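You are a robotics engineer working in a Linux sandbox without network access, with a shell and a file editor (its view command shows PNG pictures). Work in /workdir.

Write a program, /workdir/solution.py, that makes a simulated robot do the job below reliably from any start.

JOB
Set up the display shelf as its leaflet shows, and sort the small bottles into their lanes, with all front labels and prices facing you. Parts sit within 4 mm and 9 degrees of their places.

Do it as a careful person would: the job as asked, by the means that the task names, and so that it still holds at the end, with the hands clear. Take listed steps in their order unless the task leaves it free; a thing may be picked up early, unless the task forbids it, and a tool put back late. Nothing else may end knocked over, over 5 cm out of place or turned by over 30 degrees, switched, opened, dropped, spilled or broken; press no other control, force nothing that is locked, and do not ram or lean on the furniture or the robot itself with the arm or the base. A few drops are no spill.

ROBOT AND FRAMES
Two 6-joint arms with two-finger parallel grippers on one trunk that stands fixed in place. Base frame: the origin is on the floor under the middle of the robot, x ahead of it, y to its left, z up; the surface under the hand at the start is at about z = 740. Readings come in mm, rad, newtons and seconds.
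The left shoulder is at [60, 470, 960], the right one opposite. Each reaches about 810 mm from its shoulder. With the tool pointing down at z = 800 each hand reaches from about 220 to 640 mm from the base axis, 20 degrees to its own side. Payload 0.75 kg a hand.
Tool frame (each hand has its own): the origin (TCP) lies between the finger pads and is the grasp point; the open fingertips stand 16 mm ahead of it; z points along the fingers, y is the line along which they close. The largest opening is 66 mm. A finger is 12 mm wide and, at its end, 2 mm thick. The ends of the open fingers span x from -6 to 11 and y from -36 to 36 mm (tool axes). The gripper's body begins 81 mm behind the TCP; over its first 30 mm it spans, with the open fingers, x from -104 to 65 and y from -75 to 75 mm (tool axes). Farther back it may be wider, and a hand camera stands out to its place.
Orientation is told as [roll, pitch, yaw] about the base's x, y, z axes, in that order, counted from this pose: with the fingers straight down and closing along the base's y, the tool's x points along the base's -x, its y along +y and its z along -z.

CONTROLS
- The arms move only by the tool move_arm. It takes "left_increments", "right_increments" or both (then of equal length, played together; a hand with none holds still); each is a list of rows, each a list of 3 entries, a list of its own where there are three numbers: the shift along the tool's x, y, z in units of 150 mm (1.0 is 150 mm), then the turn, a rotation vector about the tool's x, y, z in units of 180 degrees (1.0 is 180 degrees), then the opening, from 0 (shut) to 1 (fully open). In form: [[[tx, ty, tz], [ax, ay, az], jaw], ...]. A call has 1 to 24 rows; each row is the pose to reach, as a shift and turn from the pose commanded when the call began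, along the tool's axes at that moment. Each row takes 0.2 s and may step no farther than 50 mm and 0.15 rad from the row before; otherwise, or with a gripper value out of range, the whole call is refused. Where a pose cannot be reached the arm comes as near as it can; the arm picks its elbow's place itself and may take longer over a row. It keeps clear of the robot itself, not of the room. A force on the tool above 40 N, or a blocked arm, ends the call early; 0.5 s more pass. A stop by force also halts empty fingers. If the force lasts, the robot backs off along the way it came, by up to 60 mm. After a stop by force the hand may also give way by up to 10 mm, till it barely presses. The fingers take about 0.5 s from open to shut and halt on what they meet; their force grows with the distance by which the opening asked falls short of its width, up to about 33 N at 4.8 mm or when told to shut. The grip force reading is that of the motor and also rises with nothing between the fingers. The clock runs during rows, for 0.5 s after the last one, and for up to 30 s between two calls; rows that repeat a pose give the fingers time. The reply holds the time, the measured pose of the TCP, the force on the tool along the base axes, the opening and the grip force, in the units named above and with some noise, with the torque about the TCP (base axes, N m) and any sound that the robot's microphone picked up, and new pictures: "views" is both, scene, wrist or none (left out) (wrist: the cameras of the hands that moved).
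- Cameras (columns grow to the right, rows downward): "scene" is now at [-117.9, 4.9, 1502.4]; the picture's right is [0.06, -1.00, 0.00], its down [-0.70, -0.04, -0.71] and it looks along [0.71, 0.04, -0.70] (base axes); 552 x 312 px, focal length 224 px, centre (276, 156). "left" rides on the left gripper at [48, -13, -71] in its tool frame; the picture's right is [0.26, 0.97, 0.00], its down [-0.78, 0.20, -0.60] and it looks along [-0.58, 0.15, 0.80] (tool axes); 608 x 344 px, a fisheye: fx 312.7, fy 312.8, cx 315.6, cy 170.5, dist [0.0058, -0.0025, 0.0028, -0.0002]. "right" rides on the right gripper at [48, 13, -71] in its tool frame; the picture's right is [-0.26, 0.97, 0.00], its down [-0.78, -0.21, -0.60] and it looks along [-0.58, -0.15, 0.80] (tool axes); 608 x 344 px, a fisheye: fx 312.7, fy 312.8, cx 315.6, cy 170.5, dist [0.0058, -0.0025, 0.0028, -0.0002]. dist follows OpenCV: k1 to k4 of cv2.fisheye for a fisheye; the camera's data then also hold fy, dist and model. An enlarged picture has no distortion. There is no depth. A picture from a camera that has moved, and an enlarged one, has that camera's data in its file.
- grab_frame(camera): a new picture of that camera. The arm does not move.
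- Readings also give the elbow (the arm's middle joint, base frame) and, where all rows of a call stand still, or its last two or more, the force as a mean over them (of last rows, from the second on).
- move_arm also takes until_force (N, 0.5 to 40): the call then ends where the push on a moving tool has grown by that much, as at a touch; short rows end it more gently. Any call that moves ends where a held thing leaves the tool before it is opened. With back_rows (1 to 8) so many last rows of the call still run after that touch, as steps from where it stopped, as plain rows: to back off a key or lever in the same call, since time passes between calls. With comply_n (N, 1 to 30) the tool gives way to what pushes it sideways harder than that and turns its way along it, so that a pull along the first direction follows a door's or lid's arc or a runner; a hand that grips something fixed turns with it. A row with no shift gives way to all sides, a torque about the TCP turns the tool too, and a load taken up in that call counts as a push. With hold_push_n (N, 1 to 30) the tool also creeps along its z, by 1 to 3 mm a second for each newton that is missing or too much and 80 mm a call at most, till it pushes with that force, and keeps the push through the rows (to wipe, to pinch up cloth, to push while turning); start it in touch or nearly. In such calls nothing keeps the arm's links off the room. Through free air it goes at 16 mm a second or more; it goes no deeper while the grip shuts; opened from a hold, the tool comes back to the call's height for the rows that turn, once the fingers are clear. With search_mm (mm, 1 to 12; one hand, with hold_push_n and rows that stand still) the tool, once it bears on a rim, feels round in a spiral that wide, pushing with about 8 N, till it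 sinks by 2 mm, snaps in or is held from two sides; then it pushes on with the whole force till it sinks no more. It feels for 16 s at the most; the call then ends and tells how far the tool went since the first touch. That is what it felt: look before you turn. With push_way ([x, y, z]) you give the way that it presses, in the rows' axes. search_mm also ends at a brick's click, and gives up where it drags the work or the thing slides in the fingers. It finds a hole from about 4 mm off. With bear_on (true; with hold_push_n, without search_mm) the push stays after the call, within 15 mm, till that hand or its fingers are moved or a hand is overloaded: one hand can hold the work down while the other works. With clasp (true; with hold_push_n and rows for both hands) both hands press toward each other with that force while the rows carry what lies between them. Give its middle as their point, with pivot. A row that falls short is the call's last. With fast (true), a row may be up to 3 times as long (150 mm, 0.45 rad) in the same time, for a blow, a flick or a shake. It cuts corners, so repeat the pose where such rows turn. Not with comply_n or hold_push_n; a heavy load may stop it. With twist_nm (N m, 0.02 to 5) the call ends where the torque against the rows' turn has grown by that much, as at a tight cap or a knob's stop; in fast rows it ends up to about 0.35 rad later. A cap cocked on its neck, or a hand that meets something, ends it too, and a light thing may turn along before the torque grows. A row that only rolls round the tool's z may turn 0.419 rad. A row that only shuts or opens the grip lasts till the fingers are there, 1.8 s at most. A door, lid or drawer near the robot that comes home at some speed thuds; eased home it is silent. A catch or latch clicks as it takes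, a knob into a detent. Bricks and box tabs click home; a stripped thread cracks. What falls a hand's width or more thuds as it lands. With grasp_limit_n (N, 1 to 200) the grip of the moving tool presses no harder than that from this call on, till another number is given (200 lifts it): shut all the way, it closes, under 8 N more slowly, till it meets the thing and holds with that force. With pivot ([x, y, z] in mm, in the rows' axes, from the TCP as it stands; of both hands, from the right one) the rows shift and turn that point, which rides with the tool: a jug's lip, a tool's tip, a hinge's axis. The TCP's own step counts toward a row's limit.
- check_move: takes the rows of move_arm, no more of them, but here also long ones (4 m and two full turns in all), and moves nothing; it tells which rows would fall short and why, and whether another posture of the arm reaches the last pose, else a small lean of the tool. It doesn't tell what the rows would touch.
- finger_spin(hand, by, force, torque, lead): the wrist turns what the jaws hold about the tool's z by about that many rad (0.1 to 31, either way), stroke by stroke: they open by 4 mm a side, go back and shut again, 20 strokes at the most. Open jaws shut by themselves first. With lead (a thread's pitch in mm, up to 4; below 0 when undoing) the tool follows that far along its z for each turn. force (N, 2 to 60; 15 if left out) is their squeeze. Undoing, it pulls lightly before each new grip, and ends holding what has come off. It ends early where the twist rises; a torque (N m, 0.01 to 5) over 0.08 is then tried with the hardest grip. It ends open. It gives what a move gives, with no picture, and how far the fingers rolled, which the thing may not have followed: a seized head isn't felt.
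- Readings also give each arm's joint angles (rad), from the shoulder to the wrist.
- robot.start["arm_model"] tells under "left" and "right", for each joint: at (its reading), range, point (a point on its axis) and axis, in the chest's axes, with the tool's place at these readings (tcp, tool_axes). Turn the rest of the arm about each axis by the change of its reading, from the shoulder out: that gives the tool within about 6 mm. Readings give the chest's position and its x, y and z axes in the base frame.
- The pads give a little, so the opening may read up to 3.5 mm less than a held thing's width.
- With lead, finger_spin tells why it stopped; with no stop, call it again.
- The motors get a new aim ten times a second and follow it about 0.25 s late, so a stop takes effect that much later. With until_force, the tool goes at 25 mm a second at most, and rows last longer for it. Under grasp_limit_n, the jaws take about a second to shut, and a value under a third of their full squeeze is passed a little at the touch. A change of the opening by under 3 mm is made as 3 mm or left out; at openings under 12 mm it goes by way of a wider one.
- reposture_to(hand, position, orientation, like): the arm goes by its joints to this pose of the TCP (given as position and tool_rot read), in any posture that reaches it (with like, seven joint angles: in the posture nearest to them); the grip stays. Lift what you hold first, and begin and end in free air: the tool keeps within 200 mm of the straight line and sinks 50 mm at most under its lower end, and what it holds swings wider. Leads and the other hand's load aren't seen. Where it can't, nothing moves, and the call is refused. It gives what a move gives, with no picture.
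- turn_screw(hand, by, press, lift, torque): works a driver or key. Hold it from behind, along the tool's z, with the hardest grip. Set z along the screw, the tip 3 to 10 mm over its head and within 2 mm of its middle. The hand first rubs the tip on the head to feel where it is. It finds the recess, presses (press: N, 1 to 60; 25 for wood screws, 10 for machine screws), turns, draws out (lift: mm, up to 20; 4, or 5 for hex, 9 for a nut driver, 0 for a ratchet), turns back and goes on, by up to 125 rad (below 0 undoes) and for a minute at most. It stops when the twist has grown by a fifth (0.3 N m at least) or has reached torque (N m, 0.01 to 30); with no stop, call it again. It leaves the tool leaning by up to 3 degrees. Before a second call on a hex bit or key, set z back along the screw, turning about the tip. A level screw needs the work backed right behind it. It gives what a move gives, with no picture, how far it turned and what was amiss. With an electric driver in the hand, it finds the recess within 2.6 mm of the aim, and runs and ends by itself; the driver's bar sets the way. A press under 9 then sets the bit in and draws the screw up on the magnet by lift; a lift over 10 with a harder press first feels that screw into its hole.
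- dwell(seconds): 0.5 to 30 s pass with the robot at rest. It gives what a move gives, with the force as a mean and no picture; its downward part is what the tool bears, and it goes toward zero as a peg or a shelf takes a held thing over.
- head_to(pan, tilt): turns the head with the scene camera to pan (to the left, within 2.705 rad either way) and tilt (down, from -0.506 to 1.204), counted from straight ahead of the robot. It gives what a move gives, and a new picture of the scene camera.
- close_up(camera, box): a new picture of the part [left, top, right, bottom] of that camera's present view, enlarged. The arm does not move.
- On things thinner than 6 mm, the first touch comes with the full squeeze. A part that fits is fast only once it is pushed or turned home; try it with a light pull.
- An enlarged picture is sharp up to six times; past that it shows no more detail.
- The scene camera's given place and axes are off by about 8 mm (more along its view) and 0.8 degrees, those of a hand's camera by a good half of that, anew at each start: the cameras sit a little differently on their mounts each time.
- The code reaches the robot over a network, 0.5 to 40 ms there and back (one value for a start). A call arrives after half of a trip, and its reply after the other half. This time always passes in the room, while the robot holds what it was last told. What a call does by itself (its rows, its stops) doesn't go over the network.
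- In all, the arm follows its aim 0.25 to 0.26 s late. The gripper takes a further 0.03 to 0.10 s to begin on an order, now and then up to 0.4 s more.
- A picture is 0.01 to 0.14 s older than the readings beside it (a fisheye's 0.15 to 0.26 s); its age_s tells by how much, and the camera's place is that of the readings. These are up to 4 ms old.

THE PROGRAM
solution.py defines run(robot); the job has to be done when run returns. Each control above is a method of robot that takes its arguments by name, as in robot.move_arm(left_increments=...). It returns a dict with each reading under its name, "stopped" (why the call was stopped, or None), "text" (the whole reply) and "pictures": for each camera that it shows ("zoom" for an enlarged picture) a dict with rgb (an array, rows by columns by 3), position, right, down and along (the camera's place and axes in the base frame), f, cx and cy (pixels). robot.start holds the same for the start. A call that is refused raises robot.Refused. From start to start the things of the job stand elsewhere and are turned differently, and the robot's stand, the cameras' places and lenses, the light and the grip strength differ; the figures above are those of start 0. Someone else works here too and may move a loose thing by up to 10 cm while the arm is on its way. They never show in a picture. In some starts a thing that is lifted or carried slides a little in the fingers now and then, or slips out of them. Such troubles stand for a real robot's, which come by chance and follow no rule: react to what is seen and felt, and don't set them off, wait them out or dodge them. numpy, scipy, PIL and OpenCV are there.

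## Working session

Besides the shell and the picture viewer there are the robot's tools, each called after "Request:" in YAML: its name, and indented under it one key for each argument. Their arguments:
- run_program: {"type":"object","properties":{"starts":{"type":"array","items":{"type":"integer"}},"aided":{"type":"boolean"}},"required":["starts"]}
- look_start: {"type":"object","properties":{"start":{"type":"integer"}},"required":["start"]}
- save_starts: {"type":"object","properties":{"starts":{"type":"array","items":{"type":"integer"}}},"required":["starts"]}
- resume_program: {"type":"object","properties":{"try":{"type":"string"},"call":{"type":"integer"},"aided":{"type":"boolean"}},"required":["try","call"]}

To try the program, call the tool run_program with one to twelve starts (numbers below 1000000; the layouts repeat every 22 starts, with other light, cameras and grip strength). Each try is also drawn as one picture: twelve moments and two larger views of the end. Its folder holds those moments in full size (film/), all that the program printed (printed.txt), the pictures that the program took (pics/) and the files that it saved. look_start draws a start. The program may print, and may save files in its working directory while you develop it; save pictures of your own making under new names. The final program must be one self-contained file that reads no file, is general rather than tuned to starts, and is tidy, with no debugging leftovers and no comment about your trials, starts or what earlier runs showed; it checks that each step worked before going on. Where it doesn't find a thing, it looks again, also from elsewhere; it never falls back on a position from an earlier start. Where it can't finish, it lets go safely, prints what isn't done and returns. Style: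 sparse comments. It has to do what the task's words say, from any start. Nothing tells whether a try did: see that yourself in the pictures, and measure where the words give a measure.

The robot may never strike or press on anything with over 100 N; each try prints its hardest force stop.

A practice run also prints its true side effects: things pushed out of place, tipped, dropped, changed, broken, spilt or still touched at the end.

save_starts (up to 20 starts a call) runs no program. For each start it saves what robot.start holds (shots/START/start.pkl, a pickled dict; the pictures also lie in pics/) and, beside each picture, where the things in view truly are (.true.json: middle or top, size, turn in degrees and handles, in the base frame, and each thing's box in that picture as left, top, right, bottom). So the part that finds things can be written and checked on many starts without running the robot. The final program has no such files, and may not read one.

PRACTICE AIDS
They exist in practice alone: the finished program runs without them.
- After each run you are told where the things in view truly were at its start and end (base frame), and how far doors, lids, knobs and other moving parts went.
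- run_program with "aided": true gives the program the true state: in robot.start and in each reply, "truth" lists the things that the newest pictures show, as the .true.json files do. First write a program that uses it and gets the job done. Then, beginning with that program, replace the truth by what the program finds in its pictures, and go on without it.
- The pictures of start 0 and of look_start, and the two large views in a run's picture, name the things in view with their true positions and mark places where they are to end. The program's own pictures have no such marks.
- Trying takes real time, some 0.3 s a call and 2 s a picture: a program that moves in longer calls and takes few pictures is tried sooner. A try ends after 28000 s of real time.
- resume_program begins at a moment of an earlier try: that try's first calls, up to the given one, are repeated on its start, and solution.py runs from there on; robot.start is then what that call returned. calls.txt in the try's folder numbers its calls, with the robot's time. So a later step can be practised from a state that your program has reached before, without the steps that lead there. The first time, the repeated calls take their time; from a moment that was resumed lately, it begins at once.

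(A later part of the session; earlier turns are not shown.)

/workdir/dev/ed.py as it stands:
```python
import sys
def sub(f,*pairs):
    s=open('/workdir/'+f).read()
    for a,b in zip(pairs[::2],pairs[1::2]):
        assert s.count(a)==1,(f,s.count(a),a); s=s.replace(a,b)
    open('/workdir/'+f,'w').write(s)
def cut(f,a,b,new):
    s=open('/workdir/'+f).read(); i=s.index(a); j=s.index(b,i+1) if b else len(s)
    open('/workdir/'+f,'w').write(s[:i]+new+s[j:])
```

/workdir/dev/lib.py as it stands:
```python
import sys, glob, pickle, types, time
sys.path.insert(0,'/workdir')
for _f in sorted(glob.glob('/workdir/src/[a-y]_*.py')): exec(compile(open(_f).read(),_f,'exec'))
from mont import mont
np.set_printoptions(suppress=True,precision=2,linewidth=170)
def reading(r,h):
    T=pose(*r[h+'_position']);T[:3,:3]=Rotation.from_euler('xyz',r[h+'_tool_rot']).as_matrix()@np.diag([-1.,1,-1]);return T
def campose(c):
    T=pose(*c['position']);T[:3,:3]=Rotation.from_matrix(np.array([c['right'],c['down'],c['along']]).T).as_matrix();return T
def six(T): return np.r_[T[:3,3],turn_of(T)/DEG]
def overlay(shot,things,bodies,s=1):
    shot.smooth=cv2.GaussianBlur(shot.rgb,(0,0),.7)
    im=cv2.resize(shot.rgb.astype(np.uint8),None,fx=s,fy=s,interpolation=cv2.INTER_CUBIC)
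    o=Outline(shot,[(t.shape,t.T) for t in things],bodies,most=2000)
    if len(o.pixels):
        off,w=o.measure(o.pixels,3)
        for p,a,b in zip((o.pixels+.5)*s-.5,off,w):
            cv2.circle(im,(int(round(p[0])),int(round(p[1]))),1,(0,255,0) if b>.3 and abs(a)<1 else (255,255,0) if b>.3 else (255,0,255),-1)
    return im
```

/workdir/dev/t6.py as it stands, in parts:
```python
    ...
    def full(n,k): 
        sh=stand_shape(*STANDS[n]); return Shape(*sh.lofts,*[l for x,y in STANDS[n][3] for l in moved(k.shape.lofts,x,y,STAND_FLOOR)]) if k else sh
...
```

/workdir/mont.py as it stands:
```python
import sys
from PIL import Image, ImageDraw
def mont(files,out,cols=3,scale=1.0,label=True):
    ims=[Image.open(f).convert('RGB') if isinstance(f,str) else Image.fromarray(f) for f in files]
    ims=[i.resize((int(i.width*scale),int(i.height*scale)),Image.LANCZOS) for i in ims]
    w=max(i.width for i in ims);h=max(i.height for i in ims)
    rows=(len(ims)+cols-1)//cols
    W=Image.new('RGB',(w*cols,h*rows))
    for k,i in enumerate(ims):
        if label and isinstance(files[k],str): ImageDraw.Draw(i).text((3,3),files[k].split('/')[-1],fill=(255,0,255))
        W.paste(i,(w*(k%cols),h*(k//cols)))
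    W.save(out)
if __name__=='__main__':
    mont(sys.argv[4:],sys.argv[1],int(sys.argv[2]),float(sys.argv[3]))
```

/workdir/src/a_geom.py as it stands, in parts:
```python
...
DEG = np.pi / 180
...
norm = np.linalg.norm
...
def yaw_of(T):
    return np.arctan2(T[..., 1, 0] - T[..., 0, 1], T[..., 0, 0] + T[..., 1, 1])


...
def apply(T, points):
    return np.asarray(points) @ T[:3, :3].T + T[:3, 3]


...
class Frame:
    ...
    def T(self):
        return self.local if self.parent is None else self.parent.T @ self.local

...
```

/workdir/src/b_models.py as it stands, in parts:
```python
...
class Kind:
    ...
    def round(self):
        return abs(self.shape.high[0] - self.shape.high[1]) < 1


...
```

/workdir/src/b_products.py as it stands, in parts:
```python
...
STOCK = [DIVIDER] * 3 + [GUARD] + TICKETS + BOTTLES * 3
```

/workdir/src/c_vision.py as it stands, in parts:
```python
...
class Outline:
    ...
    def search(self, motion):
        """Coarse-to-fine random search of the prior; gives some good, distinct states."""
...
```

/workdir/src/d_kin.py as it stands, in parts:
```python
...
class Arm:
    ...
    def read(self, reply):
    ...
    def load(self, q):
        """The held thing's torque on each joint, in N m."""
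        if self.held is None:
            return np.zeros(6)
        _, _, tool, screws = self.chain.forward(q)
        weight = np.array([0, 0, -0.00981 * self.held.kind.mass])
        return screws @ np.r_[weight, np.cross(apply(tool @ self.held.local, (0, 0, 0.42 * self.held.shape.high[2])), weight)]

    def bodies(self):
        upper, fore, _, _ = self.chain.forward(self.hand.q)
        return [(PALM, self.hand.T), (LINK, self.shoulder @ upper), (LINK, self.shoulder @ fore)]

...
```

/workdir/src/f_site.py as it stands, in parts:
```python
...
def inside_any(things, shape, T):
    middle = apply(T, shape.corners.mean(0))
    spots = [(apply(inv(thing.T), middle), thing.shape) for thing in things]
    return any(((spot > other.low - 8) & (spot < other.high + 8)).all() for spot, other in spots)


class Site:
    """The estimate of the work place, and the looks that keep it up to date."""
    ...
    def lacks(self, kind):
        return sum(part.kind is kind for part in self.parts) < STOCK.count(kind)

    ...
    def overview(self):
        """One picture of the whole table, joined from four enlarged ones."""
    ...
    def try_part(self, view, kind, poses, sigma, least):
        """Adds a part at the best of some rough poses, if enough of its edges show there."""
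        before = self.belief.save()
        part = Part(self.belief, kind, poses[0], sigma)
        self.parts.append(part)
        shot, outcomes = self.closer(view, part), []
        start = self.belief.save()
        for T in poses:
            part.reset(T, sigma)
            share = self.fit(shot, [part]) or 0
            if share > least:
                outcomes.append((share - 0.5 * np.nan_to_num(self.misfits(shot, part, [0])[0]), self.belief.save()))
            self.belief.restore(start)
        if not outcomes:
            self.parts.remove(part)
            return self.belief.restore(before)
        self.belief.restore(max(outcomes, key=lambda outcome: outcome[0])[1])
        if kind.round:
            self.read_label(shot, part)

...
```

Request:
run_program:
  starts: [66,68,71,74,76,79,83,87]
  aided: true

```text
start 66: the program ran to its end; ended at 13 s after 24 calls; force stops 0; side effects: none; picture: runs/012_start66/film.png
truly, at the start (base frame, mm): lane divider middle [298.0, 275.0, 775.0], turned -107.0 degrees; lane divider middle [330.0, 265.0, 775.0], turned -107.0 degrees; lane divider middle [363.0, 255.0, 775.0], turned -107.0 degrees; front guard middle [679.0, 76.0, 768.0], turned -88.0 degrees; toilet cleaner ticket middle [436.0, -294.0, 771.0], turned -96.0 degrees; bathroom cleaner ticket middle [399.0, -193.0, 771.0], turned -96.0 degrees; bleach ticket middle [389.0, -288.0, 771.0], turned -96.0 degrees; floor cleaner ticket middle [447.0, -198.0, 771.0], turned -96.0 degrees; small bleach bottle middle [573.0, 516.0, 837.0], turned 53.0 degrees; small toilet cleaner bottle middle [578.0, 429.0, 829.0], turned -79.0 degrees; small floor cleaner bottle middle [582.0, 340.0, 829.0], turned 85.0 degrees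; small bathroom cleaner bottle middle [651.0, 520.0, 829.0], turned -101.0 degrees; small toilet cleaner bottle middle [656.0, 431.0, 829.0], turned 108.0 degrees; small bleach bottle middle [660.0, 344.0, 837.0], turned -157.0 degrees; small bathroom cleaner bottle middle [567.0, -182.0, 829.0], turned 95.0 degrees; small floor cleaner bottle middle [565.0, -270.0, 829.0], turned -101.0 degrees
truly, at the end (base frame, mm): lane divider middle [298.0, 275.0, 775.0], turned -107.0 degrees; lane divider middle [330.0, 265.0, 775.0], turned -107.0 degrees; lane divider middle [363.0, 255.0, 775.0], turned -107.0 degrees; front guard middle [679.0, 76.0, 768.0], turned -88.0 degrees; toilet cleaner ticket middle [436.0, -294.0, 771.0], turned -96.0 degrees; bathroom cleaner ticket middle [399.0, -193.0, 771.0], turned -96.0 degrees; bleach ticket middle [389.0, -288.0, 771.0], turned -96.0 degrees; floor cleaner ticket middle [447.0, -198.0, 771.0], turned -96.0 degrees; small bleach bottle middle [573.0, 516.0, 837.0], turned 53.0 degrees; small toilet cleaner bottle middle [578.0, 429.0, 829.0], turned -79.0 degrees; small floor cleaner bottle middle [582.0, 340.0, 829.0], turned 85.0 degrees; small bathroom cleaner bottle middle [651.0, 520.0, 829.0], turned -101.0 degrees; small toilet cleaner bottle middle [656.0, 431.0, 829.0], turned 108.0 degrees; small bleach bottle middle [660.0, 344.0, 837.0], turned -157.0 degrees; small bathroom cleaner bottle middle [567.0, -182.0, 829.0], turned 95.0 degrees; small floor cleaner bottle middle [565.0, -270.0, 829.0], turned -101.0 degrees

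start 68: the program crashed; ended at 6 s after 4 calls; force stops 0; side effects: none; picture: runs/012_start68/film.png
truly, at the start (base frame, mm): lane divider middle [338.0, 462.0, 775.0], turned -89.0 degrees; lane divider middle [372.0, 463.0, 775.0], turned -89.0 degrees; lane divider middle [406.0, 463.0, 775.0], turned -89.0 degrees; front guard middle [637.0, 179.0, 768.0], turned -89.0 degrees; toilet cleaner ticket middle [383.0, -162.0, 771.0], turned -66.0 degrees; bathroom cleaner ticket middle [300.0, -95.0, 771.0], turned -66.0 degrees; bleach ticket middle [339.0, -182.0, 771.0], turned -66.0 degrees; floor cleaner ticket middle [343.0, -75.0, 771.0], turned -66.0 degrees; small bleach bottle middle [539.0, 603.0, 837.0], turned 43.0 degrees; small toilet cleaner bottle middle [529.0, 517.0, 829.0], turned -89.0 degrees; small floor cleaner bottle middle [518.0, 428.0, 829.0], turned 75.0 degrees; small bathroom cleaner bottle middle [617.0, 594.0, 829.0], turned -111.0 degrees; small toilet cleaner bottle middle [606.0, 505.0, 829.0], turned 98.0 degrees; small bleach bottle middle [596.0, 419.0, 837.0], turned -167.0 degrees; small bathroom cleaner bottle middle [546.0, -84.0, 829.0], turned 102.0 degrees; small floor cleaner bottle middle [554.0, -171.0, 829.0], turned -94.0 degrees
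truly, at the end (base frame, mm): lane divider middle [338.0, 462.0, 775.0], turned -89.0 degrees; lane divider middle [372.0, 463.0, 775.0], turned -89.0 degrees; lane divider middle [406.0, 463.0, 775.0], turned -89.0 degrees; front guard middle [637.0, 179.0, 768.0], turned -89.0 degrees; toilet cleaner ticket middle [383.0, -162.0, 771.0], turned -66.0 degrees; bathroom cleaner ticket middle [300.0, -95.0, 771.0], turned -66.0 degrees; bleach ticket middle [339.0, -182.0, 771.0], turned -66.0 degrees; floor cleaner ticket middle [343.0, -75.0, 771.0], turned -66.0 degrees; small bleach bottle middle [539.0, 603.0, 837.0], turned 43.0 degrees; small toilet cleaner bottle middle [529.0, 517.0, 829.0], turned -89.0 degrees; small floor cleaner bottle middle [518.0, 428.0, 829.0], turned 75.0 degrees; small bathroom cleaner bottle middle [617.0, 594.0, 829.0], turned -111.0 degrees; small toilet cleaner bottle middle [606.0, 505.0, 829.0], turned 98.0 degrees; small bleach bottle middle [596.0, 419.0, 837.0], turned -167.0 degrees; small bathroom cleaner bottle middle [546.0, -84.0, 829.0], turned 102.0 degrees; small floor cleaner bottle middle [554.0, -171.0, 829.0], turned -94.0 degrees
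Traceback (most recent call last):
  File "solution.py", line 1560, in run
    job = Job(Spy(robot)); site = job.site; job.clear_view()
                                            ~~~~~~~~~~~~~~^^
  File "solution.py", line 1378, in clear_view
    arm.go(pose(x - 30, y, 1080) @ DOWN, free=False)
    ~~~~~~^^^^^^^^^^^^^^^^^^^^^^^^^^^^^^^^^^^^^^^^^^
  File "solution.py", line 1528, in g
    r = f(*a, **k)
  File "solution.py", line 912, in go
    raise Trouble(f"the {self.side} arm cannot reach its aim")
<run_path>.Trouble: the right arm cannot reach its aim

start 71: the program crashed; ended at 6 s after 4 calls; force stops 0; side effects: none; picture: runs/012_start71/film.png
truly, at the start (base frame, mm): lane divider middle [262.0, 341.0, 775.0], turned -87.0 degrees; lane divider middle [296.0, 342.0, 775.0], turned -87.0 degrees; lane divider middle [330.0, 344.0, 775.0], turned -87.0 degrees; front guard middle [643.0, 139.0, 768.0], turned -95.0 degrees; toilet cleaner ticket middle [396.0, -203.0, 771.0], turned -57.0 degrees; bathroom cleaner ticket middle [304.0, -148.0, 771.0], turned -57.0 degrees; bleach ticket middle [356.0, -229.0, 771.0], turned -57.0 degrees; floor cleaner ticket middle [345.0, -122.0, 771.0], turned -57.0 degrees; small bleach bottle middle [542.0, 573.0, 837.0], turned 42.0 degrees; small toilet cleaner bottle middle [529.0, 487.0, 829.0], turned -90.0 degrees; small floor cleaner bottle middle [517.0, 399.0, 829.0], turned 74.0 degrees; small bathroom cleaner bottle middle [619.0, 562.0, 829.0], turned -112.0 degrees; small toilet cleaner bottle middle [607.0, 474.0, 829.0], turned 97.0 degrees; small bleach bottle middle [594.0, 388.0, 837.0], turned -168.0 degrees; small bathroom cleaner bottle middle [527.0, -129.0, 829.0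], turned 98.0 degrees; small floor cleaner bottle middle [530.0, -217.0, 829.0], turned -98.0 degrees
truly, at the end (base frame, mm): lane divider middle [262.0, 341.0, 775.0], turned -87.0 degrees; lane divider middle [296.0, 342.0, 775.0], turned -87.0 degrees; lane divider middle [330.0, 344.0, 775.0], turned -87.0 degrees; front guard middle [643.0, 139.0, 768.0], turned -95.0 degrees; toilet cleaner ticket middle [396.0, -203.0, 771.0], turned -57.0 degrees; bathroom cleaner ticket middle [304.0, -148.0, 771.0], turned -57.0 degrees; bleach ticket middle [356.0, -229.0, 771.0], turned -57.0 degrees; floor cleaner ticket middle [345.0, -122.0, 771.0], turned -57.0 degrees; small bleach bottle middle [542.0, 573.0, 837.0], turned 42.0 degrees; small toilet cleaner bottle middle [529.0, 487.0, 829.0], turned -90.0 degrees; small floor cleaner bottle middle [517.0, 399.0, 829.0], turned 74.0 degrees; small bathroom cleaner bottle middle [619.0, 562.0, 829.0], turned -112.0 degrees; small toilet cleaner bottle middle [607.0, 474.0, 829.0], turned 97.0 degrees; small bleach bottle middle [594.0, 388.0, 837.0], turned -168.0 degrees; small bathroom cleaner bottle middle [527.0, -129.0, 829.0], turned 98.0 degrees; small floor cleaner bottle middle [530.0, -217.0, 829.0], turned -98.0 degrees
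Traceback (most recent call last):
  File "solution.py", line 1560, in run
    job = Job(Spy(robot)); site = job.site; job.clear_view()
                                            ~~~~~~~~~~~~~~^^
  File "solution.py", line 1378, in clear_view
    arm.go(pose(x - 30, y, 1080) @ DOWN, free=False)
    ~~~~~~^^^^^^^^^^^^^^^^^^^^^^^^^^^^^^^^^^^^^^^^^^
  File "solution.py", line 1528, in g
    r = f(*a, **k)
  File "solution.py", line 912, in go
    raise Trouble(f"the {self.side} arm cannot reach its aim")
<run_path>.Trouble: the right arm cannot reach its aim

start 74: the program ran to its end; ended at 14 s after 24 calls; force stops 0; side effects: none; picture: runs/012_start74/film.png
truly, at the start (base frame, mm): lane divider middle [393.0, 337.0, 775.0], turned -87.0 degrees; lane divider middle [427.0, 339.0, 775.0], turned -87.0 degrees; lane divider middle [461.0, 341.0, 775.0], turned -87.0 degrees; front guard middle [633.0, 15.0, 768.0], turned -92.0 degrees; toilet cleaner ticket middle [315.0, -300.0, 771.0], turned -87.0 degrees; bathroom cleaner ticket middle [262.0, -207.0, 771.0], turned -87.0 degrees; bleach ticket middle [267.0, -303.0, 771.0], turned -87.0 degrees; floor cleaner ticket middle [310.0, -205.0, 771.0], turned -87.0 degrees; small bleach bottle middle [544.0, 442.0, 837.0], turned 48.0 degrees; small toilet cleaner bottle middle [541.0, 355.0, 829.0], turned -84.0 degrees; small floor cleaner bottle middle [538.0, 266.0, 829.0], turned 80.0 degrees; small bathroom cleaner bottle middle [622.0, 439.0, 829.0], turned -106.0 degrees; small toilet cleaner bottle middle [619.0, 350.0, 829.0], turned 103.0 degrees; small bleach bottle middle [616.0, 264.0, 837.0], turned -162.0 degrees; small bathroom cleaner bottle middle [539.0,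 -236.0, 829.0], turned 101.0 degrees; small floor cleaner bottle middle [546.0, -324.0, 829.0], turned -95.0 degrees
truly, at the end (base frame, mm): lane divider middle [393.0, 337.0, 775.0], turned -87.0 degrees; lane divider middle [427.0, 339.0, 775.0], turned -87.0 degrees; lane divider middle [461.0, 341.0, 775.0], turned -87.0 degrees; front guard middle [633.0, 15.0, 768.0], turned -92.0 degrees; toilet cleaner ticket middle [315.0, -300.0, 771.0], turned -87.0 degrees; bathroom cleaner ticket middle [262.0, -207.0, 771.0], turned -87.0 degrees; bleach ticket middle [267.0, -303.0, 771.0], turned -87.0 degrees; floor cleaner ticket middle [310.0, -205.0, 771.0], turned -87.0 degrees; small bleach bottle middle [544.0, 442.0, 837.0], turned 48.0 degrees; small toilet cleaner bottle middle [541.0, 355.0, 829.0], turned -84.0 degrees; small floor cleaner bottle middle [538.0, 266.0, 829.0], turned 80.0 degrees; small bathroom cleaner bottle middle [622.0, 439.0, 829.0], turned -106.0 degrees; small toilet cleaner bottle middle [619.0, 350.0, 829.0], turned 103.0 degrees; small bleach bottle middle [616.0, 264.0, 837.0], turned -162.0 degrees; small bathroom cleaner bottle middle [539.0, -236.0, 829.0], turned 101.0 degrees; small floor cleaner bottle middle [546.0, -324.0, 829.0], turned -95.0 degrees

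start 76: the program ran to its end; ended at 13 s after 24 calls; force stops 0; side effects: none; picture: runs/012_start76/film.png
truly, at the start (base frame, mm): lane divider middle [283.0, 365.0, 775.0], turned -71.0 degrees; lane divider middle [315.0, 376.0, 775.0], turned -71.0 degrees; lane divider middle [347.0, 386.0, 775.0], turned -71.0 degrees; front guard middle [638.0, 66.0, 768.0], turned -88.0 degrees; toilet cleaner ticket middle [329.0, -249.0, 771.0], turned -91.0 degrees; bathroom cleaner ticket middle [283.0, -152.0, 771.0], turned -91.0 degrees; bleach ticket middle [281.0, -248.0, 771.0], turned -91.0 degrees; floor cleaner ticket middle [331.0, -153.0, 771.0], turned -91.0 degrees; small bleach bottle middle [518.0, 481.0, 837.0], turned 51.0 degrees; small toilet cleaner bottle middle [519.0, 394.0, 829.0], turned -81.0 degrees; small floor cleaner bottle middle [521.0, 304.0, 829.0], turned 83.0 degrees; small bathroom cleaner bottle middle [596.0, 482.0, 829.0], turned -103.0 degrees; small toilet cleaner bottle middle [598.0, 393.0, 829.0], turned 106.0 degrees; small bleach bottle middle [599.0, 306.0, 837.0], turned -159.0 degrees; small bathroom cleaner bottle middle [539.0, -194.0, 829.0], turned 94.0 degrees; small floor cleaner bottle middle [536.0, -282.0, 829.0], turned -102.0 degrees
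truly, at the end (base frame, mm): lane divider middle [283.0, 365.0, 775.0], turned -71.0 degrees; lane divider middle [315.0, 376.0, 775.0], turned -71.0 degrees; lane divider middle [347.0, 386.0, 775.0], turned -71.0 degrees; front guard middle [638.0, 66.0, 768.0], turned -88.0 degrees; toilet cleaner ticket middle [329.0, -249.0, 771.0], turned -91.0 degrees; bathroom cleaner ticket middle [283.0, -152.0, 771.0], turned -91.0 degrees; bleach ticket middle [281.0, -248.0, 771.0], turned -91.0 degrees; floor cleaner ticket middle [331.0, -153.0, 771.0], turned -91.0 degrees; small bleach bottle middle [518.0, 481.0, 837.0], turned 51.0 degrees; small toilet cleaner bottle middle [519.0, 394.0, 829.0], turned -81.0 degrees; small floor cleaner bottle middle [521.0, 304.0, 829.0], turned 83.0 degrees; small bathroom cleaner bottle middle [596.0, 482.0, 829.0], turned -103.0 degrees; small toilet cleaner bottle middle [598.0, 393.0, 829.0], turned 106.0 degrees; small bleach bottle middle [599.0, 306.0, 837.0], turned -159.0 degrees; small bathroom cleaner bottle middle [539.0, -194.0, 829.0], turned 94.0 degrees; small floor cleaner bottle middle [536.0, -282.0, 829.0], turned -102.0 degrees

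start 79: the program ran to its end; ended at 15 s after 24 calls; force stops 0; side effects: none; picture: runs/012_start79/film.png
truly, at the start (base frame, mm): lane divider middle [344.0, 363.0, 775.0], turned -107.0 degrees; lane divider middle [376.0, 353.0, 775.0], turned -107.0 degrees; lane divider middle [409.0, 343.0, 775.0], turned -107.0 degrees; front guard middle [639.0, 67.0, 768.0], turned -91.0 degrees; toilet cleaner ticket middle [405.0, -276.0, 771.0], turned -94.0 degrees; bathroom cleaner ticket middle [364.0, -177.0, 771.0], turned -94.0 degrees; bleach ticket middle [357.0, -273.0, 771.0], turned -94.0 degrees; floor cleaner ticket middle [411.0, -180.0, 771.0], turned -94.0 degrees; small bleach bottle middle [564.0, 493.0, 837.0], turned 47.0 degrees; small toilet cleaner bottle middle [559.0, 406.0, 829.0], turned -85.0 degrees; small floor cleaner bottle middle [553.0, 317.0, 829.0], turned 79.0 degrees; small bathroom cleaner bottle middle [642.0, 488.0, 829.0], turned -107.0 degrees; small toilet cleaner bottle middle [637.0, 399.0, 829.0], turned 102.0 degrees; small bleach bottle middle [631.0, 312.0, 837.0], turned -163.0 degrees; small bathroom cleaner bottle middle [519.0, -194.0, 829.0], turned 95.0 degrees; small floor cleaner bottle middle [517.0, -282.0, 829.0], turned -101.0 degrees
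truly, at the end (base frame, mm): lane divider middle [344.0, 363.0, 775.0], turned -107.0 degrees; lane divider middle [376.0, 353.0, 775.0], turned -107.0 degrees; lane divider middle [409.0, 343.0, 775.0], turned -107.0 degrees; front guard middle [639.0, 67.0, 768.0], turned -91.0 degrees; toilet cleaner ticket middle [405.0, -276.0, 771.0], turned -94.0 degrees; bathroom cleaner ticket middle [364.0, -177.0, 771.0], turned -94.0 degrees; bleach ticket middle [357.0, -273.0, 771.0], turned -94.0 degrees; floor cleaner ticket middle [411.0, -180.0, 771.0], turned -94.0 degrees; small bleach bottle middle [564.0, 493.0, 837.0], turned 47.0 degrees; small toilet cleaner bottle middle [559.0, 406.0, 829.0], turned -85.0 degrees; small floor cleaner bottle middle [553.0, 317.0, 829.0], turned 79.0 degrees; small bathroom cleaner bottle middle [642.0, 488.0, 829.0], turned -107.0 degrees; small toilet cleaner bottle middle [637.0, 399.0, 829.0], turned 102.0 degrees; small bleach bottle middle [631.0, 312.0, 837.0], turned -163.0 degrees; small bathroom cleaner bottle middle [519.0, -194.0, 829.0], turned 95.0 degrees; small floor cleaner bottle middle [517.0, -282.0, 829.0], turned -101.0 degrees

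start 83: the program ran to its end; ended at 14 s after 24 calls; force stops 0; side effects: none; picture: runs/012_start83/film.png
truly, at the start (base frame, mm): lane divider middle [308.0, 309.0, 775.0], turned -91.0 degrees; lane divider middle [342.0, 309.0, 775.0], turned -91.0 degrees; lane divider middle [376.0, 308.0, 775.0], turned -91.0 degrees; front guard middle [652.0, 22.0, 768.0], turned -87.0 degrees; toilet cleaner ticket middle [410.0, -357.0, 771.0], turned -70.0 degrees; bathroom cleaner ticket middle [332.0, -283.0, 771.0], turned -70.0 degrees; bleach ticket middle [364.0, -374.0, 771.0], turned -70.0 degrees; floor cleaner ticket middle [377.0, -267.0, 771.0], turned -70.0 degrees; small bleach bottle middle [562.0, 457.0, 837.0], turned 44.0 degrees; small toilet cleaner bottle middle [553.0, 370.0, 829.0], turned -88.0 degrees; small floor cleaner bottle middle [545.0, 281.0, 829.0], turned 76.0 degrees; small bathroom cleaner bottle middle [640.0, 449.0, 829.0], turned -110.0 degrees; small toilet cleaner bottle middle [631.0, 360.0, 829.0], turned 99.0 degrees; small bleach bottle middle [622.0, 274.0, 837.0], turned -166.0 degrees; small bathroom cleaner bottle middle [516.0, -222.0, 829.0], turned 96.0 degrees; small floor cleaner bottle middle [516.0, -310.0, 829.0], turned -100.0 degrees
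truly, at the end (base frame, mm): lane divider middle [308.0, 309.0, 775.0], turned -91.0 degrees; lane divider middle [342.0, 309.0, 775.0], turned -91.0 degrees; lane divider middle [376.0, 308.0, 775.0], turned -91.0 degrees; front guard middle [652.0, 22.0, 768.0], turned -87.0 degrees; toilet cleaner ticket middle [410.0, -357.0, 771.0], turned -70.0 degrees; bathroom cleaner ticket middle [332.0, -283.0, 771.0], turned -70.0 degrees; bleach ticket middle [364.0, -374.0, 771.0], turned -70.0 degrees; floor cleaner ticket middle [377.0, -267.0, 771.0], turned -70.0 degrees; small bleach bottle middle [562.0, 457.0, 837.0], turned 44.0 degrees; small toilet cleaner bottle middle [553.0, 370.0, 829.0], turned -88.0 degrees; small floor cleaner bottle middle [545.0, 281.0, 829.0], turned 76.0 degrees; small bathroom cleaner bottle middle [640.0, 449.0, 829.0], turned -110.0 degrees; small toilet cleaner bottle middle [631.0, 360.0, 829.0], turned 99.0 degrees; small bleach bottle middle [622.0, 274.0, 837.0], turned -166.0 degrees; small bathroom cleaner bottle middle [516.0, -222.0, 829.0], turned 96.0 degrees; small floor cleaner bottle middle [516.0, -310.0, 829.0], turned -100.0 degrees

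start 87: the program ran to its end; ended at 14 s after 24 calls; force stops 0; side effects: none; picture: runs/012_start87/film.png
truly, at the start (base frame, mm): lane divider middle [376.0, 331.0, 775.0], turned -96.0 degrees; lane divider middle [410.0, 327.0, 775.0], turned -96.0 degrees; lane divider middle [443.0, 324.0, 775.0], turned -96.0 degrees; front guard middle [635.0, 15.0, 768.0], turned -87.0 degrees; toilet cleaner ticket middle [355.0, -322.0, 771.0], turned -101.0 degrees; bathroom cleaner ticket middle [325.0, -219.0, 771.0], turned -101.0 degrees; bleach ticket middle [307.0, -313.0, 771.0], turned -101.0 degrees; floor cleaner ticket middle [373.0, -228.0, 771.0], turned -101.0 degrees; small bleach bottle middle [547.0, 441.0, 837.0], turned 50.0 degrees; small toilet cleaner bottle middle [547.0, 354.0, 829.0], turned -82.0 degrees; small floor cleaner bottle middle [547.0, 265.0, 829.0], turned 82.0 degrees; small bathroom cleaner bottle middle [625.0, 441.0, 829.0], turned -104.0 degrees; small toilet cleaner bottle middle [626.0, 352.0, 829.0], turned 105.0 degrees; small bleach bottle middle [625.0, 265.0, 837.0], turned -160.0 degrees; small bathroom cleaner bottle middle [526.0, -230.0, 829.0], turned 97.0 degrees; small floor cleaner bottle middle [528.0, -318.0, 829.0], turned -99.0 degrees
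truly, at the end (base frame, mm): lane divider middle [376.0, 331.0, 775.0], turned -96.0 degrees; lane divider middle [410.0, 327.0, 775.0], turned -96.0 degrees; lane divider middle [443.0, 324.0, 775.0], turned -96.0 degrees; front guard middle [635.0, 15.0, 768.0], turned -87.0 degrees; toilet cleaner ticket middle [355.0, -322.0, 771.0], turned -101.0 degrees; bathroom cleaner ticket middle [325.0, -219.0, 771.0], turned -101.0 degrees; bleach ticket middle [307.0, -313.0, 771.0], turned -101.0 degrees; floor cleaner ticket middle [373.0, -228.0, 771.0], turned -101.0 degrees; small bleach bottle middle [547.0, 441.0, 837.0], turned 50.0 degrees; small toilet cleaner bottle middle [547.0, 354.0, 829.0], turned -82.0 degrees; small floor cleaner bottle middle [547.0, 265.0, 829.0], turned 82.0 degrees; small bathroom cleaner bottle middle [625.0, 441.0, 829.0], turned -104.0 degrees; small toilet cleaner bottle middle [626.0, 352.0, 829.0], turned 105.0 degrees; small bleach bottle middle [625.0, 265.0, 837.0], turned -160.0 degrees; small bathroom cleaner bottle middle [526.0, -230.0, 829.0], turned 97.0 degrees; small floor cleaner bottle middle [528.0, -318.0, 829.0], turned -99.0 degrees
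```

```bash
cd /workdir/dev; cat > fake.py <<'E'
from lib import *
class Fake:
    def __init__(s,run):
        s.d=d=pickle.load(open(f'/workdir/runs/{run}/tiles.pkl','rb')); s.start=d['start']; L=d['lens']; s.n=0
        s.f=L['f']*5.5; s.c=np.array([L['cx'],L['cy']])*5.5-.5; J=np.full((1716,3036,3),np.nan,np.float32)
        for rgb,f,c in d['tiles'][::-1]:
            k=s.f/f; P=cv2.warpAffine(rgb.astype(np.float32),np.c_[np.eye(2)*k,s.c-c*k],J.shape[1::-1],flags=cv2.INTER_CUBIC,borderValue=3*[np.nan]); b=np.isfinite(J+P)
            J=np.where(np.isnan(J),P*(J[b].sum()+1)/(P[b].sum()+1),J)
        s.J=np.nan_to_num(J)
    def head_to(s,**k): return dict(pictures=dict(scene=s.d['lens']))
    def close_up(s,camera,box):
        s.n+=1;L=s.d['lens']; z=552/(box[2]-box[0]); f=L['f']*z; c=(np.array([L['cx'],L['cy']])-box[:2])*z; k=f/s.f
        return dict(pictures=dict(zoom=dict(rgb=cv2.warpAffine(s.J,np.c_[np.eye(2)*k,c-.5-s.c*k],(552,312)).clip(0,255),f=f,cx=c[0],cy=c[1])))
def site_of(run):
    r=Fake(run); site=Site(r)
    for a in site.arms: a.read(r.d['last'])
    return r,site
if __name__=='__main__':
  verbose='v' in sys.argv
  if verbose:
    _f=fit
    def fit(shot,things,bodies,least):
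        a=six(things[0].T); r=_f(shot,things,bodies,least); print('  ',things[0].name,a[[0,1,5]].round(),r and round(r,2),six(things[0].T)[[0,1,5]].round()); return r
  for S in sys.argv[1:]:
    if S=='v': continue
    r,site=site_of('012_start'+S); t=time.time(); o=site.overview(); ok=site.search(o)
    print(S,ok,list(site.fixtures),len(site.parts),'lacks',{k.name for k in STOCK if site.lacks(k)},'order',site.order,'bare',len(site.bare),'pics',r.n,'%.0fs'%(time.time()-t))
    E=[]
    for t in r.start['truth']:
        p=min(site.parts,key=lambda p:norm(apply(p.T,(0,0,p.shape.high[2]/2))-t['centre']))
        E.append(np.r_[apply(p.T,(0,0,p.shape.high[2]/2))-t['centre'],(yaw_of(p.T)/DEG-t['yaw'])%(180 if p.kind.reversible else 360)-90])
        if p.name not in t['name']: print('WRONG',p.name,t['name'])
    print(np.array(E).T[[0,1,3]].round().astype(int)); print([(p.name[:3],round(yaw_of(p.T)/DEG),round(p.doubt/DEG)) for p in site.parts if p.kind.cap is not None and (p.T[1,3]<0 or p.kind.round)])
    cv2.imwrite(f'/workdir/m{S}.png',overlay(o,[*site.fixtures.values(),*site.parts],site.bodies(site.camera),1.6)[...,::-1])
E
export OMP_NUM_THREADS=1; (python3 fake.py 66 74 76 > o1.txt 2>&1 &  python3 fake.py 79 83 87 > o2.txt 2>&1; wait); cat o1.txt o2.txt
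```

```text
66 False ['shelf', 'tray 1', 'tray 2', 'divider stand', 'ticket stand'] 19 lacks {'front guard'} order None bare 84 pics 71 23s
WRONG bleach front guard
WRONG floor cleaner small bleach bottle
[[   8    8    8  -25    9    8    9    9    7    7    8    6    7  -70    9    9]
 [  21   21   21 -238   21   22   19   21   20   21   21   21   21   17   21   21]
 [   0    0    0   94    0    0    0    0   51   -2   -1    0    2  241   -1   -1]]
[('bat', -176, 180), ('flo', -12, 180), ('toi', 166, 180), ('ble', 96, 47), ('flo', 7, 180), ('bat', 5, 180), ('ble', -166, 29), ('ble', 42, 180)]
74 False ['shelf', 'tray 1', 'tray 2', 'divider stand', 'ticket stand', 'guard stand'] 19 lacks {'bathroom cleaner'} order None bare 101 pics 63 20s
[[ 22 -12 -12  17  12  14  12  14  23  22  22  22 -56  21  14  12]
 [  0  -2  -2  -5  -1   1   1   1  -3  -3  -3  -4   2  -5  -3  -3]
 [ -1  -1  -1  -1   0  -1  -1  -1  -1  -4   0  -2 165   0  -1  -2]]
[('bat', -170, 180), ('flo', -7, 180), ('ble', 95, 49), ('ble', -72, 22), ('ble', 137, 6), ('toi', 172, 180), ('flo', 17, 180)]
76 False ['shelf', 'tray 1', 'divider stand', 'ticket stand', 'guard stand'] 20 lacks set() order None bare 71 pics 53 18s
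WRONG bleach small bathroom cleaner bottle
[[  9   9   9  14  18  17  18  17   7   9  10 -71 -70  10  17  20]
 [  6   6   8  11   6   5   5   6   9   9  10   8  10  10   9   9]
 [  0   0   0   0   1   1   1   1   0  -3   0 154 170   1   1  13]]
[('bat', -175, 180), ('flo', 1, 180), ('toi', 170, 180), ('ble', 96, 47), ('ble', -68, 3), ('toi', 170, 180), ('ble', 141, 5), ('bat', 5, 180), ('bat', 5, 180), ('flo', 6, 180)]
79 False ['shelf', 'tray 1', 'tray 2', 'divider stand', 'ticket stand'] 19 lacks {'front guard'} order None bare 132 pics 70 24s
WRONG bleach front guard
[[  1   1   1  -9 -10 -10 -10  -8   2   0   0   1   0  -1  -9 -10]
 [ -6  -7  -7 234  -7  -5  -6  -7 -11 -10 -10 -12 -11 -11  -9  -9]
 [ -1  -1  -1 -73  -1  -1  -1  -1  -2  -4  -2  -2  -1  -1  -2  -1]]
[('bat', -177, 180), ('flo', -12, 180), ('toi', 166, 180), ('ble', 133, 61), ('bat', 4, 180), ('ble', -74, 3), ('ble', 135, 6), ('flo', 6, 180)]
83 False ['shelf', 'tray 1', 'tray 2', 'divider stand', 'ticket stand', 'guard stand'] 19 lacks {'floor cleaner'} order None bare 70 pics 60 19s
WRONG toilet cleaner small bleach bottle
[[ 21 -13 -13  20  17  18  18  18  12  21  20  20 -56  21  18  18]
 [  5   5   5   3   4   5   5   5 -83   4   4   3  14   3   4   4]
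 [ -1  -1  -1   0   0   0   0   0 226  -2  -1  -1 178  -1  -1  -1]]
[('bat', -175, 180), ('flo', -11, 180), ('ble', 84, 43), ('toi', 167, 180), ('ble', -77, 3), ('ble', 0, 180), ('bat', 6, 180)]
87 False ['shelf', 'tray 1', 'tray 2', 'divider stand', 'ticket stand', 'guard stand'] 20 lacks set() order None bare 94 pics 57 19s
[[ 15  15  15  15  15  15  15  15  14  14  15  14 -64  15  16  15]
 [  5   5   4   4   4   4   4   4   4   4   4   4   6   4   4   4]
 [  0   0  -1   0   0   0   0   0   0  -2  -1   0 175 -55   0  -1]]
[('bat', -173, 180), ('flo', -10, 180), ('ble', 93, 46), ('toi', 169, 180), ('ble', -125, 42), ('flo', 9, 180), ('ble', 140, 4), ('bat', 8, 180)]
```

```bash
cd /workdir/dev; python3 fake.py 83 v | grep -v " ticket \[\|divider \[" | awk '{$1=$1};1' | awk -F'[' '{k=$1 substr($2,1,9); split($2,a,"] "); s=a[2]+0; if(k!=last){ if(last!="")print best; m=-1; last=k} if(s>m){m=s;best=$0}} END{print best}' | sed 's/ cleaner//; s/\. / /g; s/\.\]/]/g' | paste -sd';' | cut -c1-3500
```

```text
83 False ['shelf', 'tray 1', 'tray 2', 'divider stand', 'ticket stand', 'guard stand'] 19 lacks {'floor'} order None bare 70 pics 60 21s;WRONG toilet small bleach bottle;[ 5 5 5 3 4 5 5 5 -83 4 4 3 14 3 4 4];[ -1 -1 -1 0 0 0 0 0 226 -2 -1 -1 178 -1 -1 -1]];[('bat', -175, 180), ('flo', -11, 180), ('ble', 84, 43), ('toi', 167, 180), ('ble', -77, 3), ('ble', 0, 180), ('bat', 6, 180)]
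```

View /workdir/m83.png

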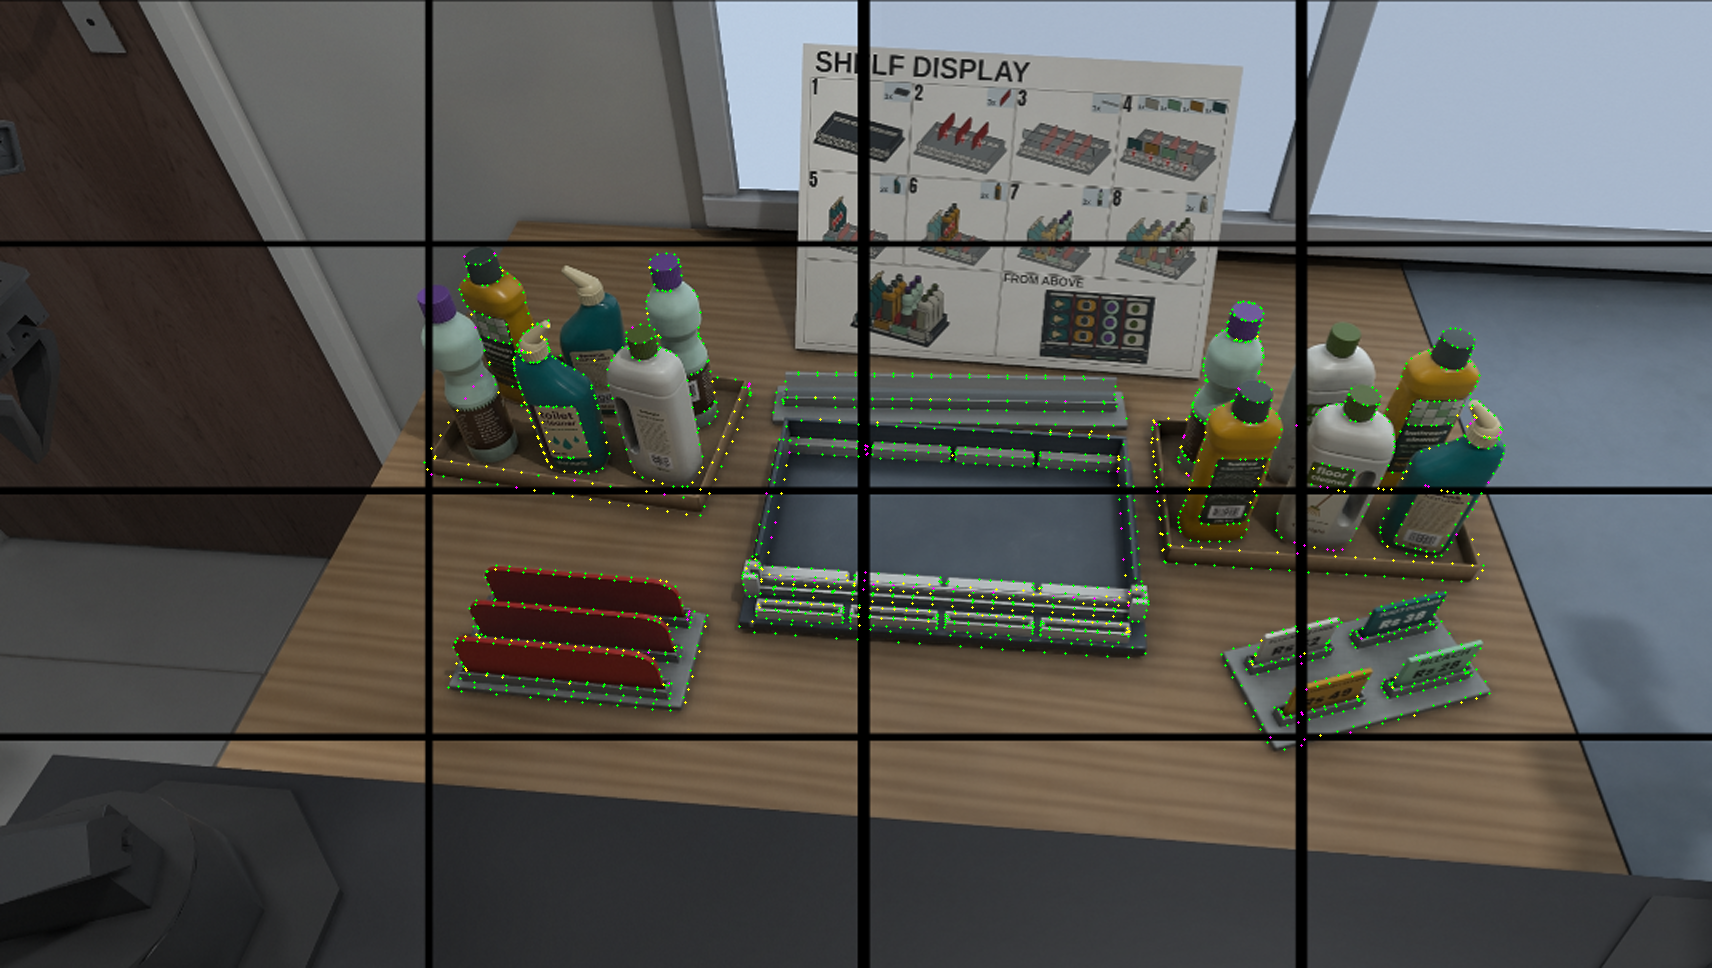

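```bash
cd /workdir/dev; python3 - <<'E'
from ed import *
sub('dev/fake.py',"s.J=np.nan_to_num(J)","s.J=J[tuple(distance_transform_edt(np.isnan(J[...,0]),return_indices=True)[1])]",
"""    def fit(shot,things,bodies,least):
        a=six(things[0].T); r=_f(shot,things,bodies,least); print('  ',things[0].name,a[[0,1,5]].round(),r and round(r,2),six(things[0].T)[[0,1,5]].round()); return r
""","""    last=[0];_d=detect
    def detect(*a,**k):
        r=_d(*a,**k); print('\\nDET',' '.join('%.2f(%d,%d)'%(s,T[0,3],T[1,3]) for s,T in r[:7]),end=''); return r
    def fit(shot,things,bodies,least):
        a=things[0].name[:4]+'(%d,%d)'%tuple(things[0].T[:2,3]); r=_f(shot,things,bodies,least)
        print(('; '+a if a!=last[0] else '')+' %d'%((r or 0)*100),end=''); last[0]=a; return r
""")
sub('src/f_site.py',"            if share > least:\n","            if share > least and not inside_any(self.parts[:-1], kind.shape, part.T):\n")
E
python3 fake.py 83 v > o1.txt & python3 fake.py 79 v > o2.txt; wait; cat o1.txt; grep -v "^DET.*floo" o2.txt | tail -6 | cut -c1-900
```

```text
83 False ['shelf', 'tray 1', 'tray 2', 'divider stand', 'ticket stand', 'guard stand'] 19 lacks {'bathroom cleaner'} order None bare 91 pics 60 40s
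[[ 16  16  16  15  13  13  14  14  16  15  15  14  15  15  14  14]
 [  4   3   3   2   3   3   4   3   2   3   3   2   3   2   3   3]
 [ -1  -1  -1   0   0   0   0 180   1  -2  -1  -1   1   1  -1  -1]]
[('bat', -175, 180), ('flo', -11, 180), ('ble', 87, 42), ('toi', 167, 180), ('flo', 13, 180), ('ble', -75, 3), ('ble', 135, 5)]
79 False ['shelf', 'tray 1', 'tray 2', 'divider stand', 'ticket stand'] 19 lacks {'front guard'} order None bare 132 pics 73 43s
WRONG bleach front guard
[[  1   1   1  -8 -10  -9 -10  -8   2   0   0   1   0   0  -9 -10]
 [ -6  -7  -7 234  -7  -6  -6  -7 -11 -10 -10 -12 -11 -11  -9  -9]
 [ -1  -1  -1 -73  -1  -1  -1  -1  -2  -4  -2  -2  -1  -1  -2  -1]]
[('bat', -177, 180), ('flo', -12, 180), ('toi', 166, 180), ('ble', 85, 45), ('bat', 4, 180), ('ble', -74, 3), ('ble', 135, 6), ('flo', 6, 180)]
```

```bash
cd /workdir/dev; sed -i "s/^  for S in sys.argv\[1:\]:/  import lib; lib.fit=fit; lib.detect=detect\n&/" fake.py; sed -i '1i import os; os.environ["OMP_NUM_THREADS"]="1"; os.environ["OPENBLAS_NUM_THREADS"]="1"' lib.py
python3 fake.py 83 v > o1.txt & python3 fake.py 79 v > o2.txt; wait; grep DET o1.txt | cut -c1-1500; grep DET o2.txt | tail -1 | cut -c1-600
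```

```text
DET 0.40(430,20) 0.25(495,20) 0.23(395,20) 0.23(480,60) 0.22(445,60) 0.21(495,-25) 0.21(435,-15); shel(430,20) 75; shel(420,17) 81
DET 0.40(795,-425) 0.39(795,-475) 0.38(835,-420) 0.37(795,-380) 0.36(795,-515) 0.36(580,55) 0.35(470,25); leaf(795,-425) 23 27; leaf(795,-475) 25 26; leaf(835,-420) 29 28; leaf(795,-380) 30; leaf(803,-388) 30; leaf(795,-515) 26 24; leaf(580,55) 26 28; leaf(470,25) 28 34; leaf(485,60) 32; leaf(507,51) 32; leaf(565,190) 27 32; leaf(415,210) 30; leaf(416,182) 31; leaf(795,-555) 25 24; leaf(765,-600) 16 15; leaf(600,125) 28 29; leaf(535,80) 26 28
DET 0.44(570,365) 0.38(645,360) 0.38(530,-395) 0.26(605,385) 0.25(570,-405) 0.23(680,370) 0.18(550,320)
DET 0.35(685,-430) 0.31(530,-215) 0.30(655,455) 0.28(695,-395) 0.25(690,-465) 0.20(570,-205) 0.19(720,-430)
DET 0.46(630,275) 0.39(575,455) 0.33(665,285) 0.31(610,-220) 0.23(610,470) 0.12(645,-225) 0.08(665,-490)
DET 0.36(575,280) 0.27(610,-305) 0.26(530,-305) 0.23(680,-300) 0.22(675,-220) 0.22(680,-255) 0.22(700,295); bath(530,-215) 66 58 50 84 76 45; floo(530,-305) 58 74 61 44 46 47; bath(570,-205) 22 13 17 24 17 27; toil(550,320) 16 12 23 21 15 17; floo(575,280) 37 37 83 67 46 43; blea(610,-220) 86; toil(530,-395) 70 43 27 38 44 46; toil(570,365) 74 45 44 45 21 46; floo(610,-305) 55 50 45 49 45 70; blea(630,275) 87; blea(645,-225) 87; toil(570,-405) 30 51 16 11 20 13; toil(605,385) 40 20 17 6 62 52; blea(575,455) 80; toil(645,360) 76 45 44 37 38 44; bath(655,455) 45 69 48 47 84 68; bath(695,-395) 15 8 6 9 11 5; bath(685,-430) 18 13 16 19 17 16; bath(690,-465) 8 14 14 19 17 7; bath(720,-430) 8 6 10 13 14 12; bath(570,-205) 30 9 18 13 11 12; bath(695,-395) 15 8 6 9 11 5; bath(685,-430) 18 13 16 19 17 16; bath(690,-465) 8 14 14 19 17 7; bath(720,-430) 8 6 10 13 14 12; tray(561,-290) 42; tray(607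,367) 70; bath(530,-218) 82 65; floo(529,-307) 78 43; floo(559,284) 83 42; blea(608,-219) 85; toil(529,-395) 70 37; toil(568,372) 74 45; floo(607,-307) 69 51; blea(636,276) 84; blea(577,458) 83; toil(645,362) 78 28; bath(654,450) 83 68
DET 0.29(360,310) 0.17(395,305) 0.15(355,275) 0.14(355,240) 0.14(355,360) 0.14(390,270) 0.12(360,400); divi(360,310) 84; divi(357,311) 86; divi(323,312) 75; divi(357,312) 88; divi(391,311) 91
DET 0.45(390,-325) 0.32(365,-270) 0.31(425,-350) 0.25(355,-305) 0.25(670,110) 0.25(400,-260) 0.22(395,-520); tick(390,-325) 90; tick(383,-316) 91; blea(377,-370) 89; bath(345,-279) 78; toil(423,-354) 87; floo(390,-263) 92
DET 0.24(665,20) 0.22(670,-535) 0.22(595,-470) 0.21(660,55) 0.21(720,-535) 0.20(480,-470) 0.19(635,-520); guar(665,20) 85; guar(666,23) 92; fron(667,24) 9783 False ['shelf', 'tray 1', 'tray 2', 'divider stand', 'ticket stand', 'guard stand'] 19 lacks {'bathroom cleaner'} order None bare 91 pics 60 25s
DET 0.28(690,-485) 0.26(640,-465) 0.26(535,-455) 0.23(395,-420) 0.23(570,-430) 0.22(440,-420) 0.22(605,-480); guar(690,-485) 9 7; guar(640,-465) 3 3; guar(535,-455) 3 1; guar(395,-420) 11 9; guar(440,-420) 9 13; guar(605,-480) 4 2; guar(325,-405) 11 10; guar(650,-430) 16 13; guar(360,-425) 25 28; guar(710,330) 0 33; guar(500,-445) 3 7; guar(690,-450) 7 8; guar(605,-440) 19 1979 False ['shelf', 'tray 1', 'tray 2', 'divider stand', 'ticket stand'] 19 lacks {'front guard'} order None bare 132 pics 73 26s
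```

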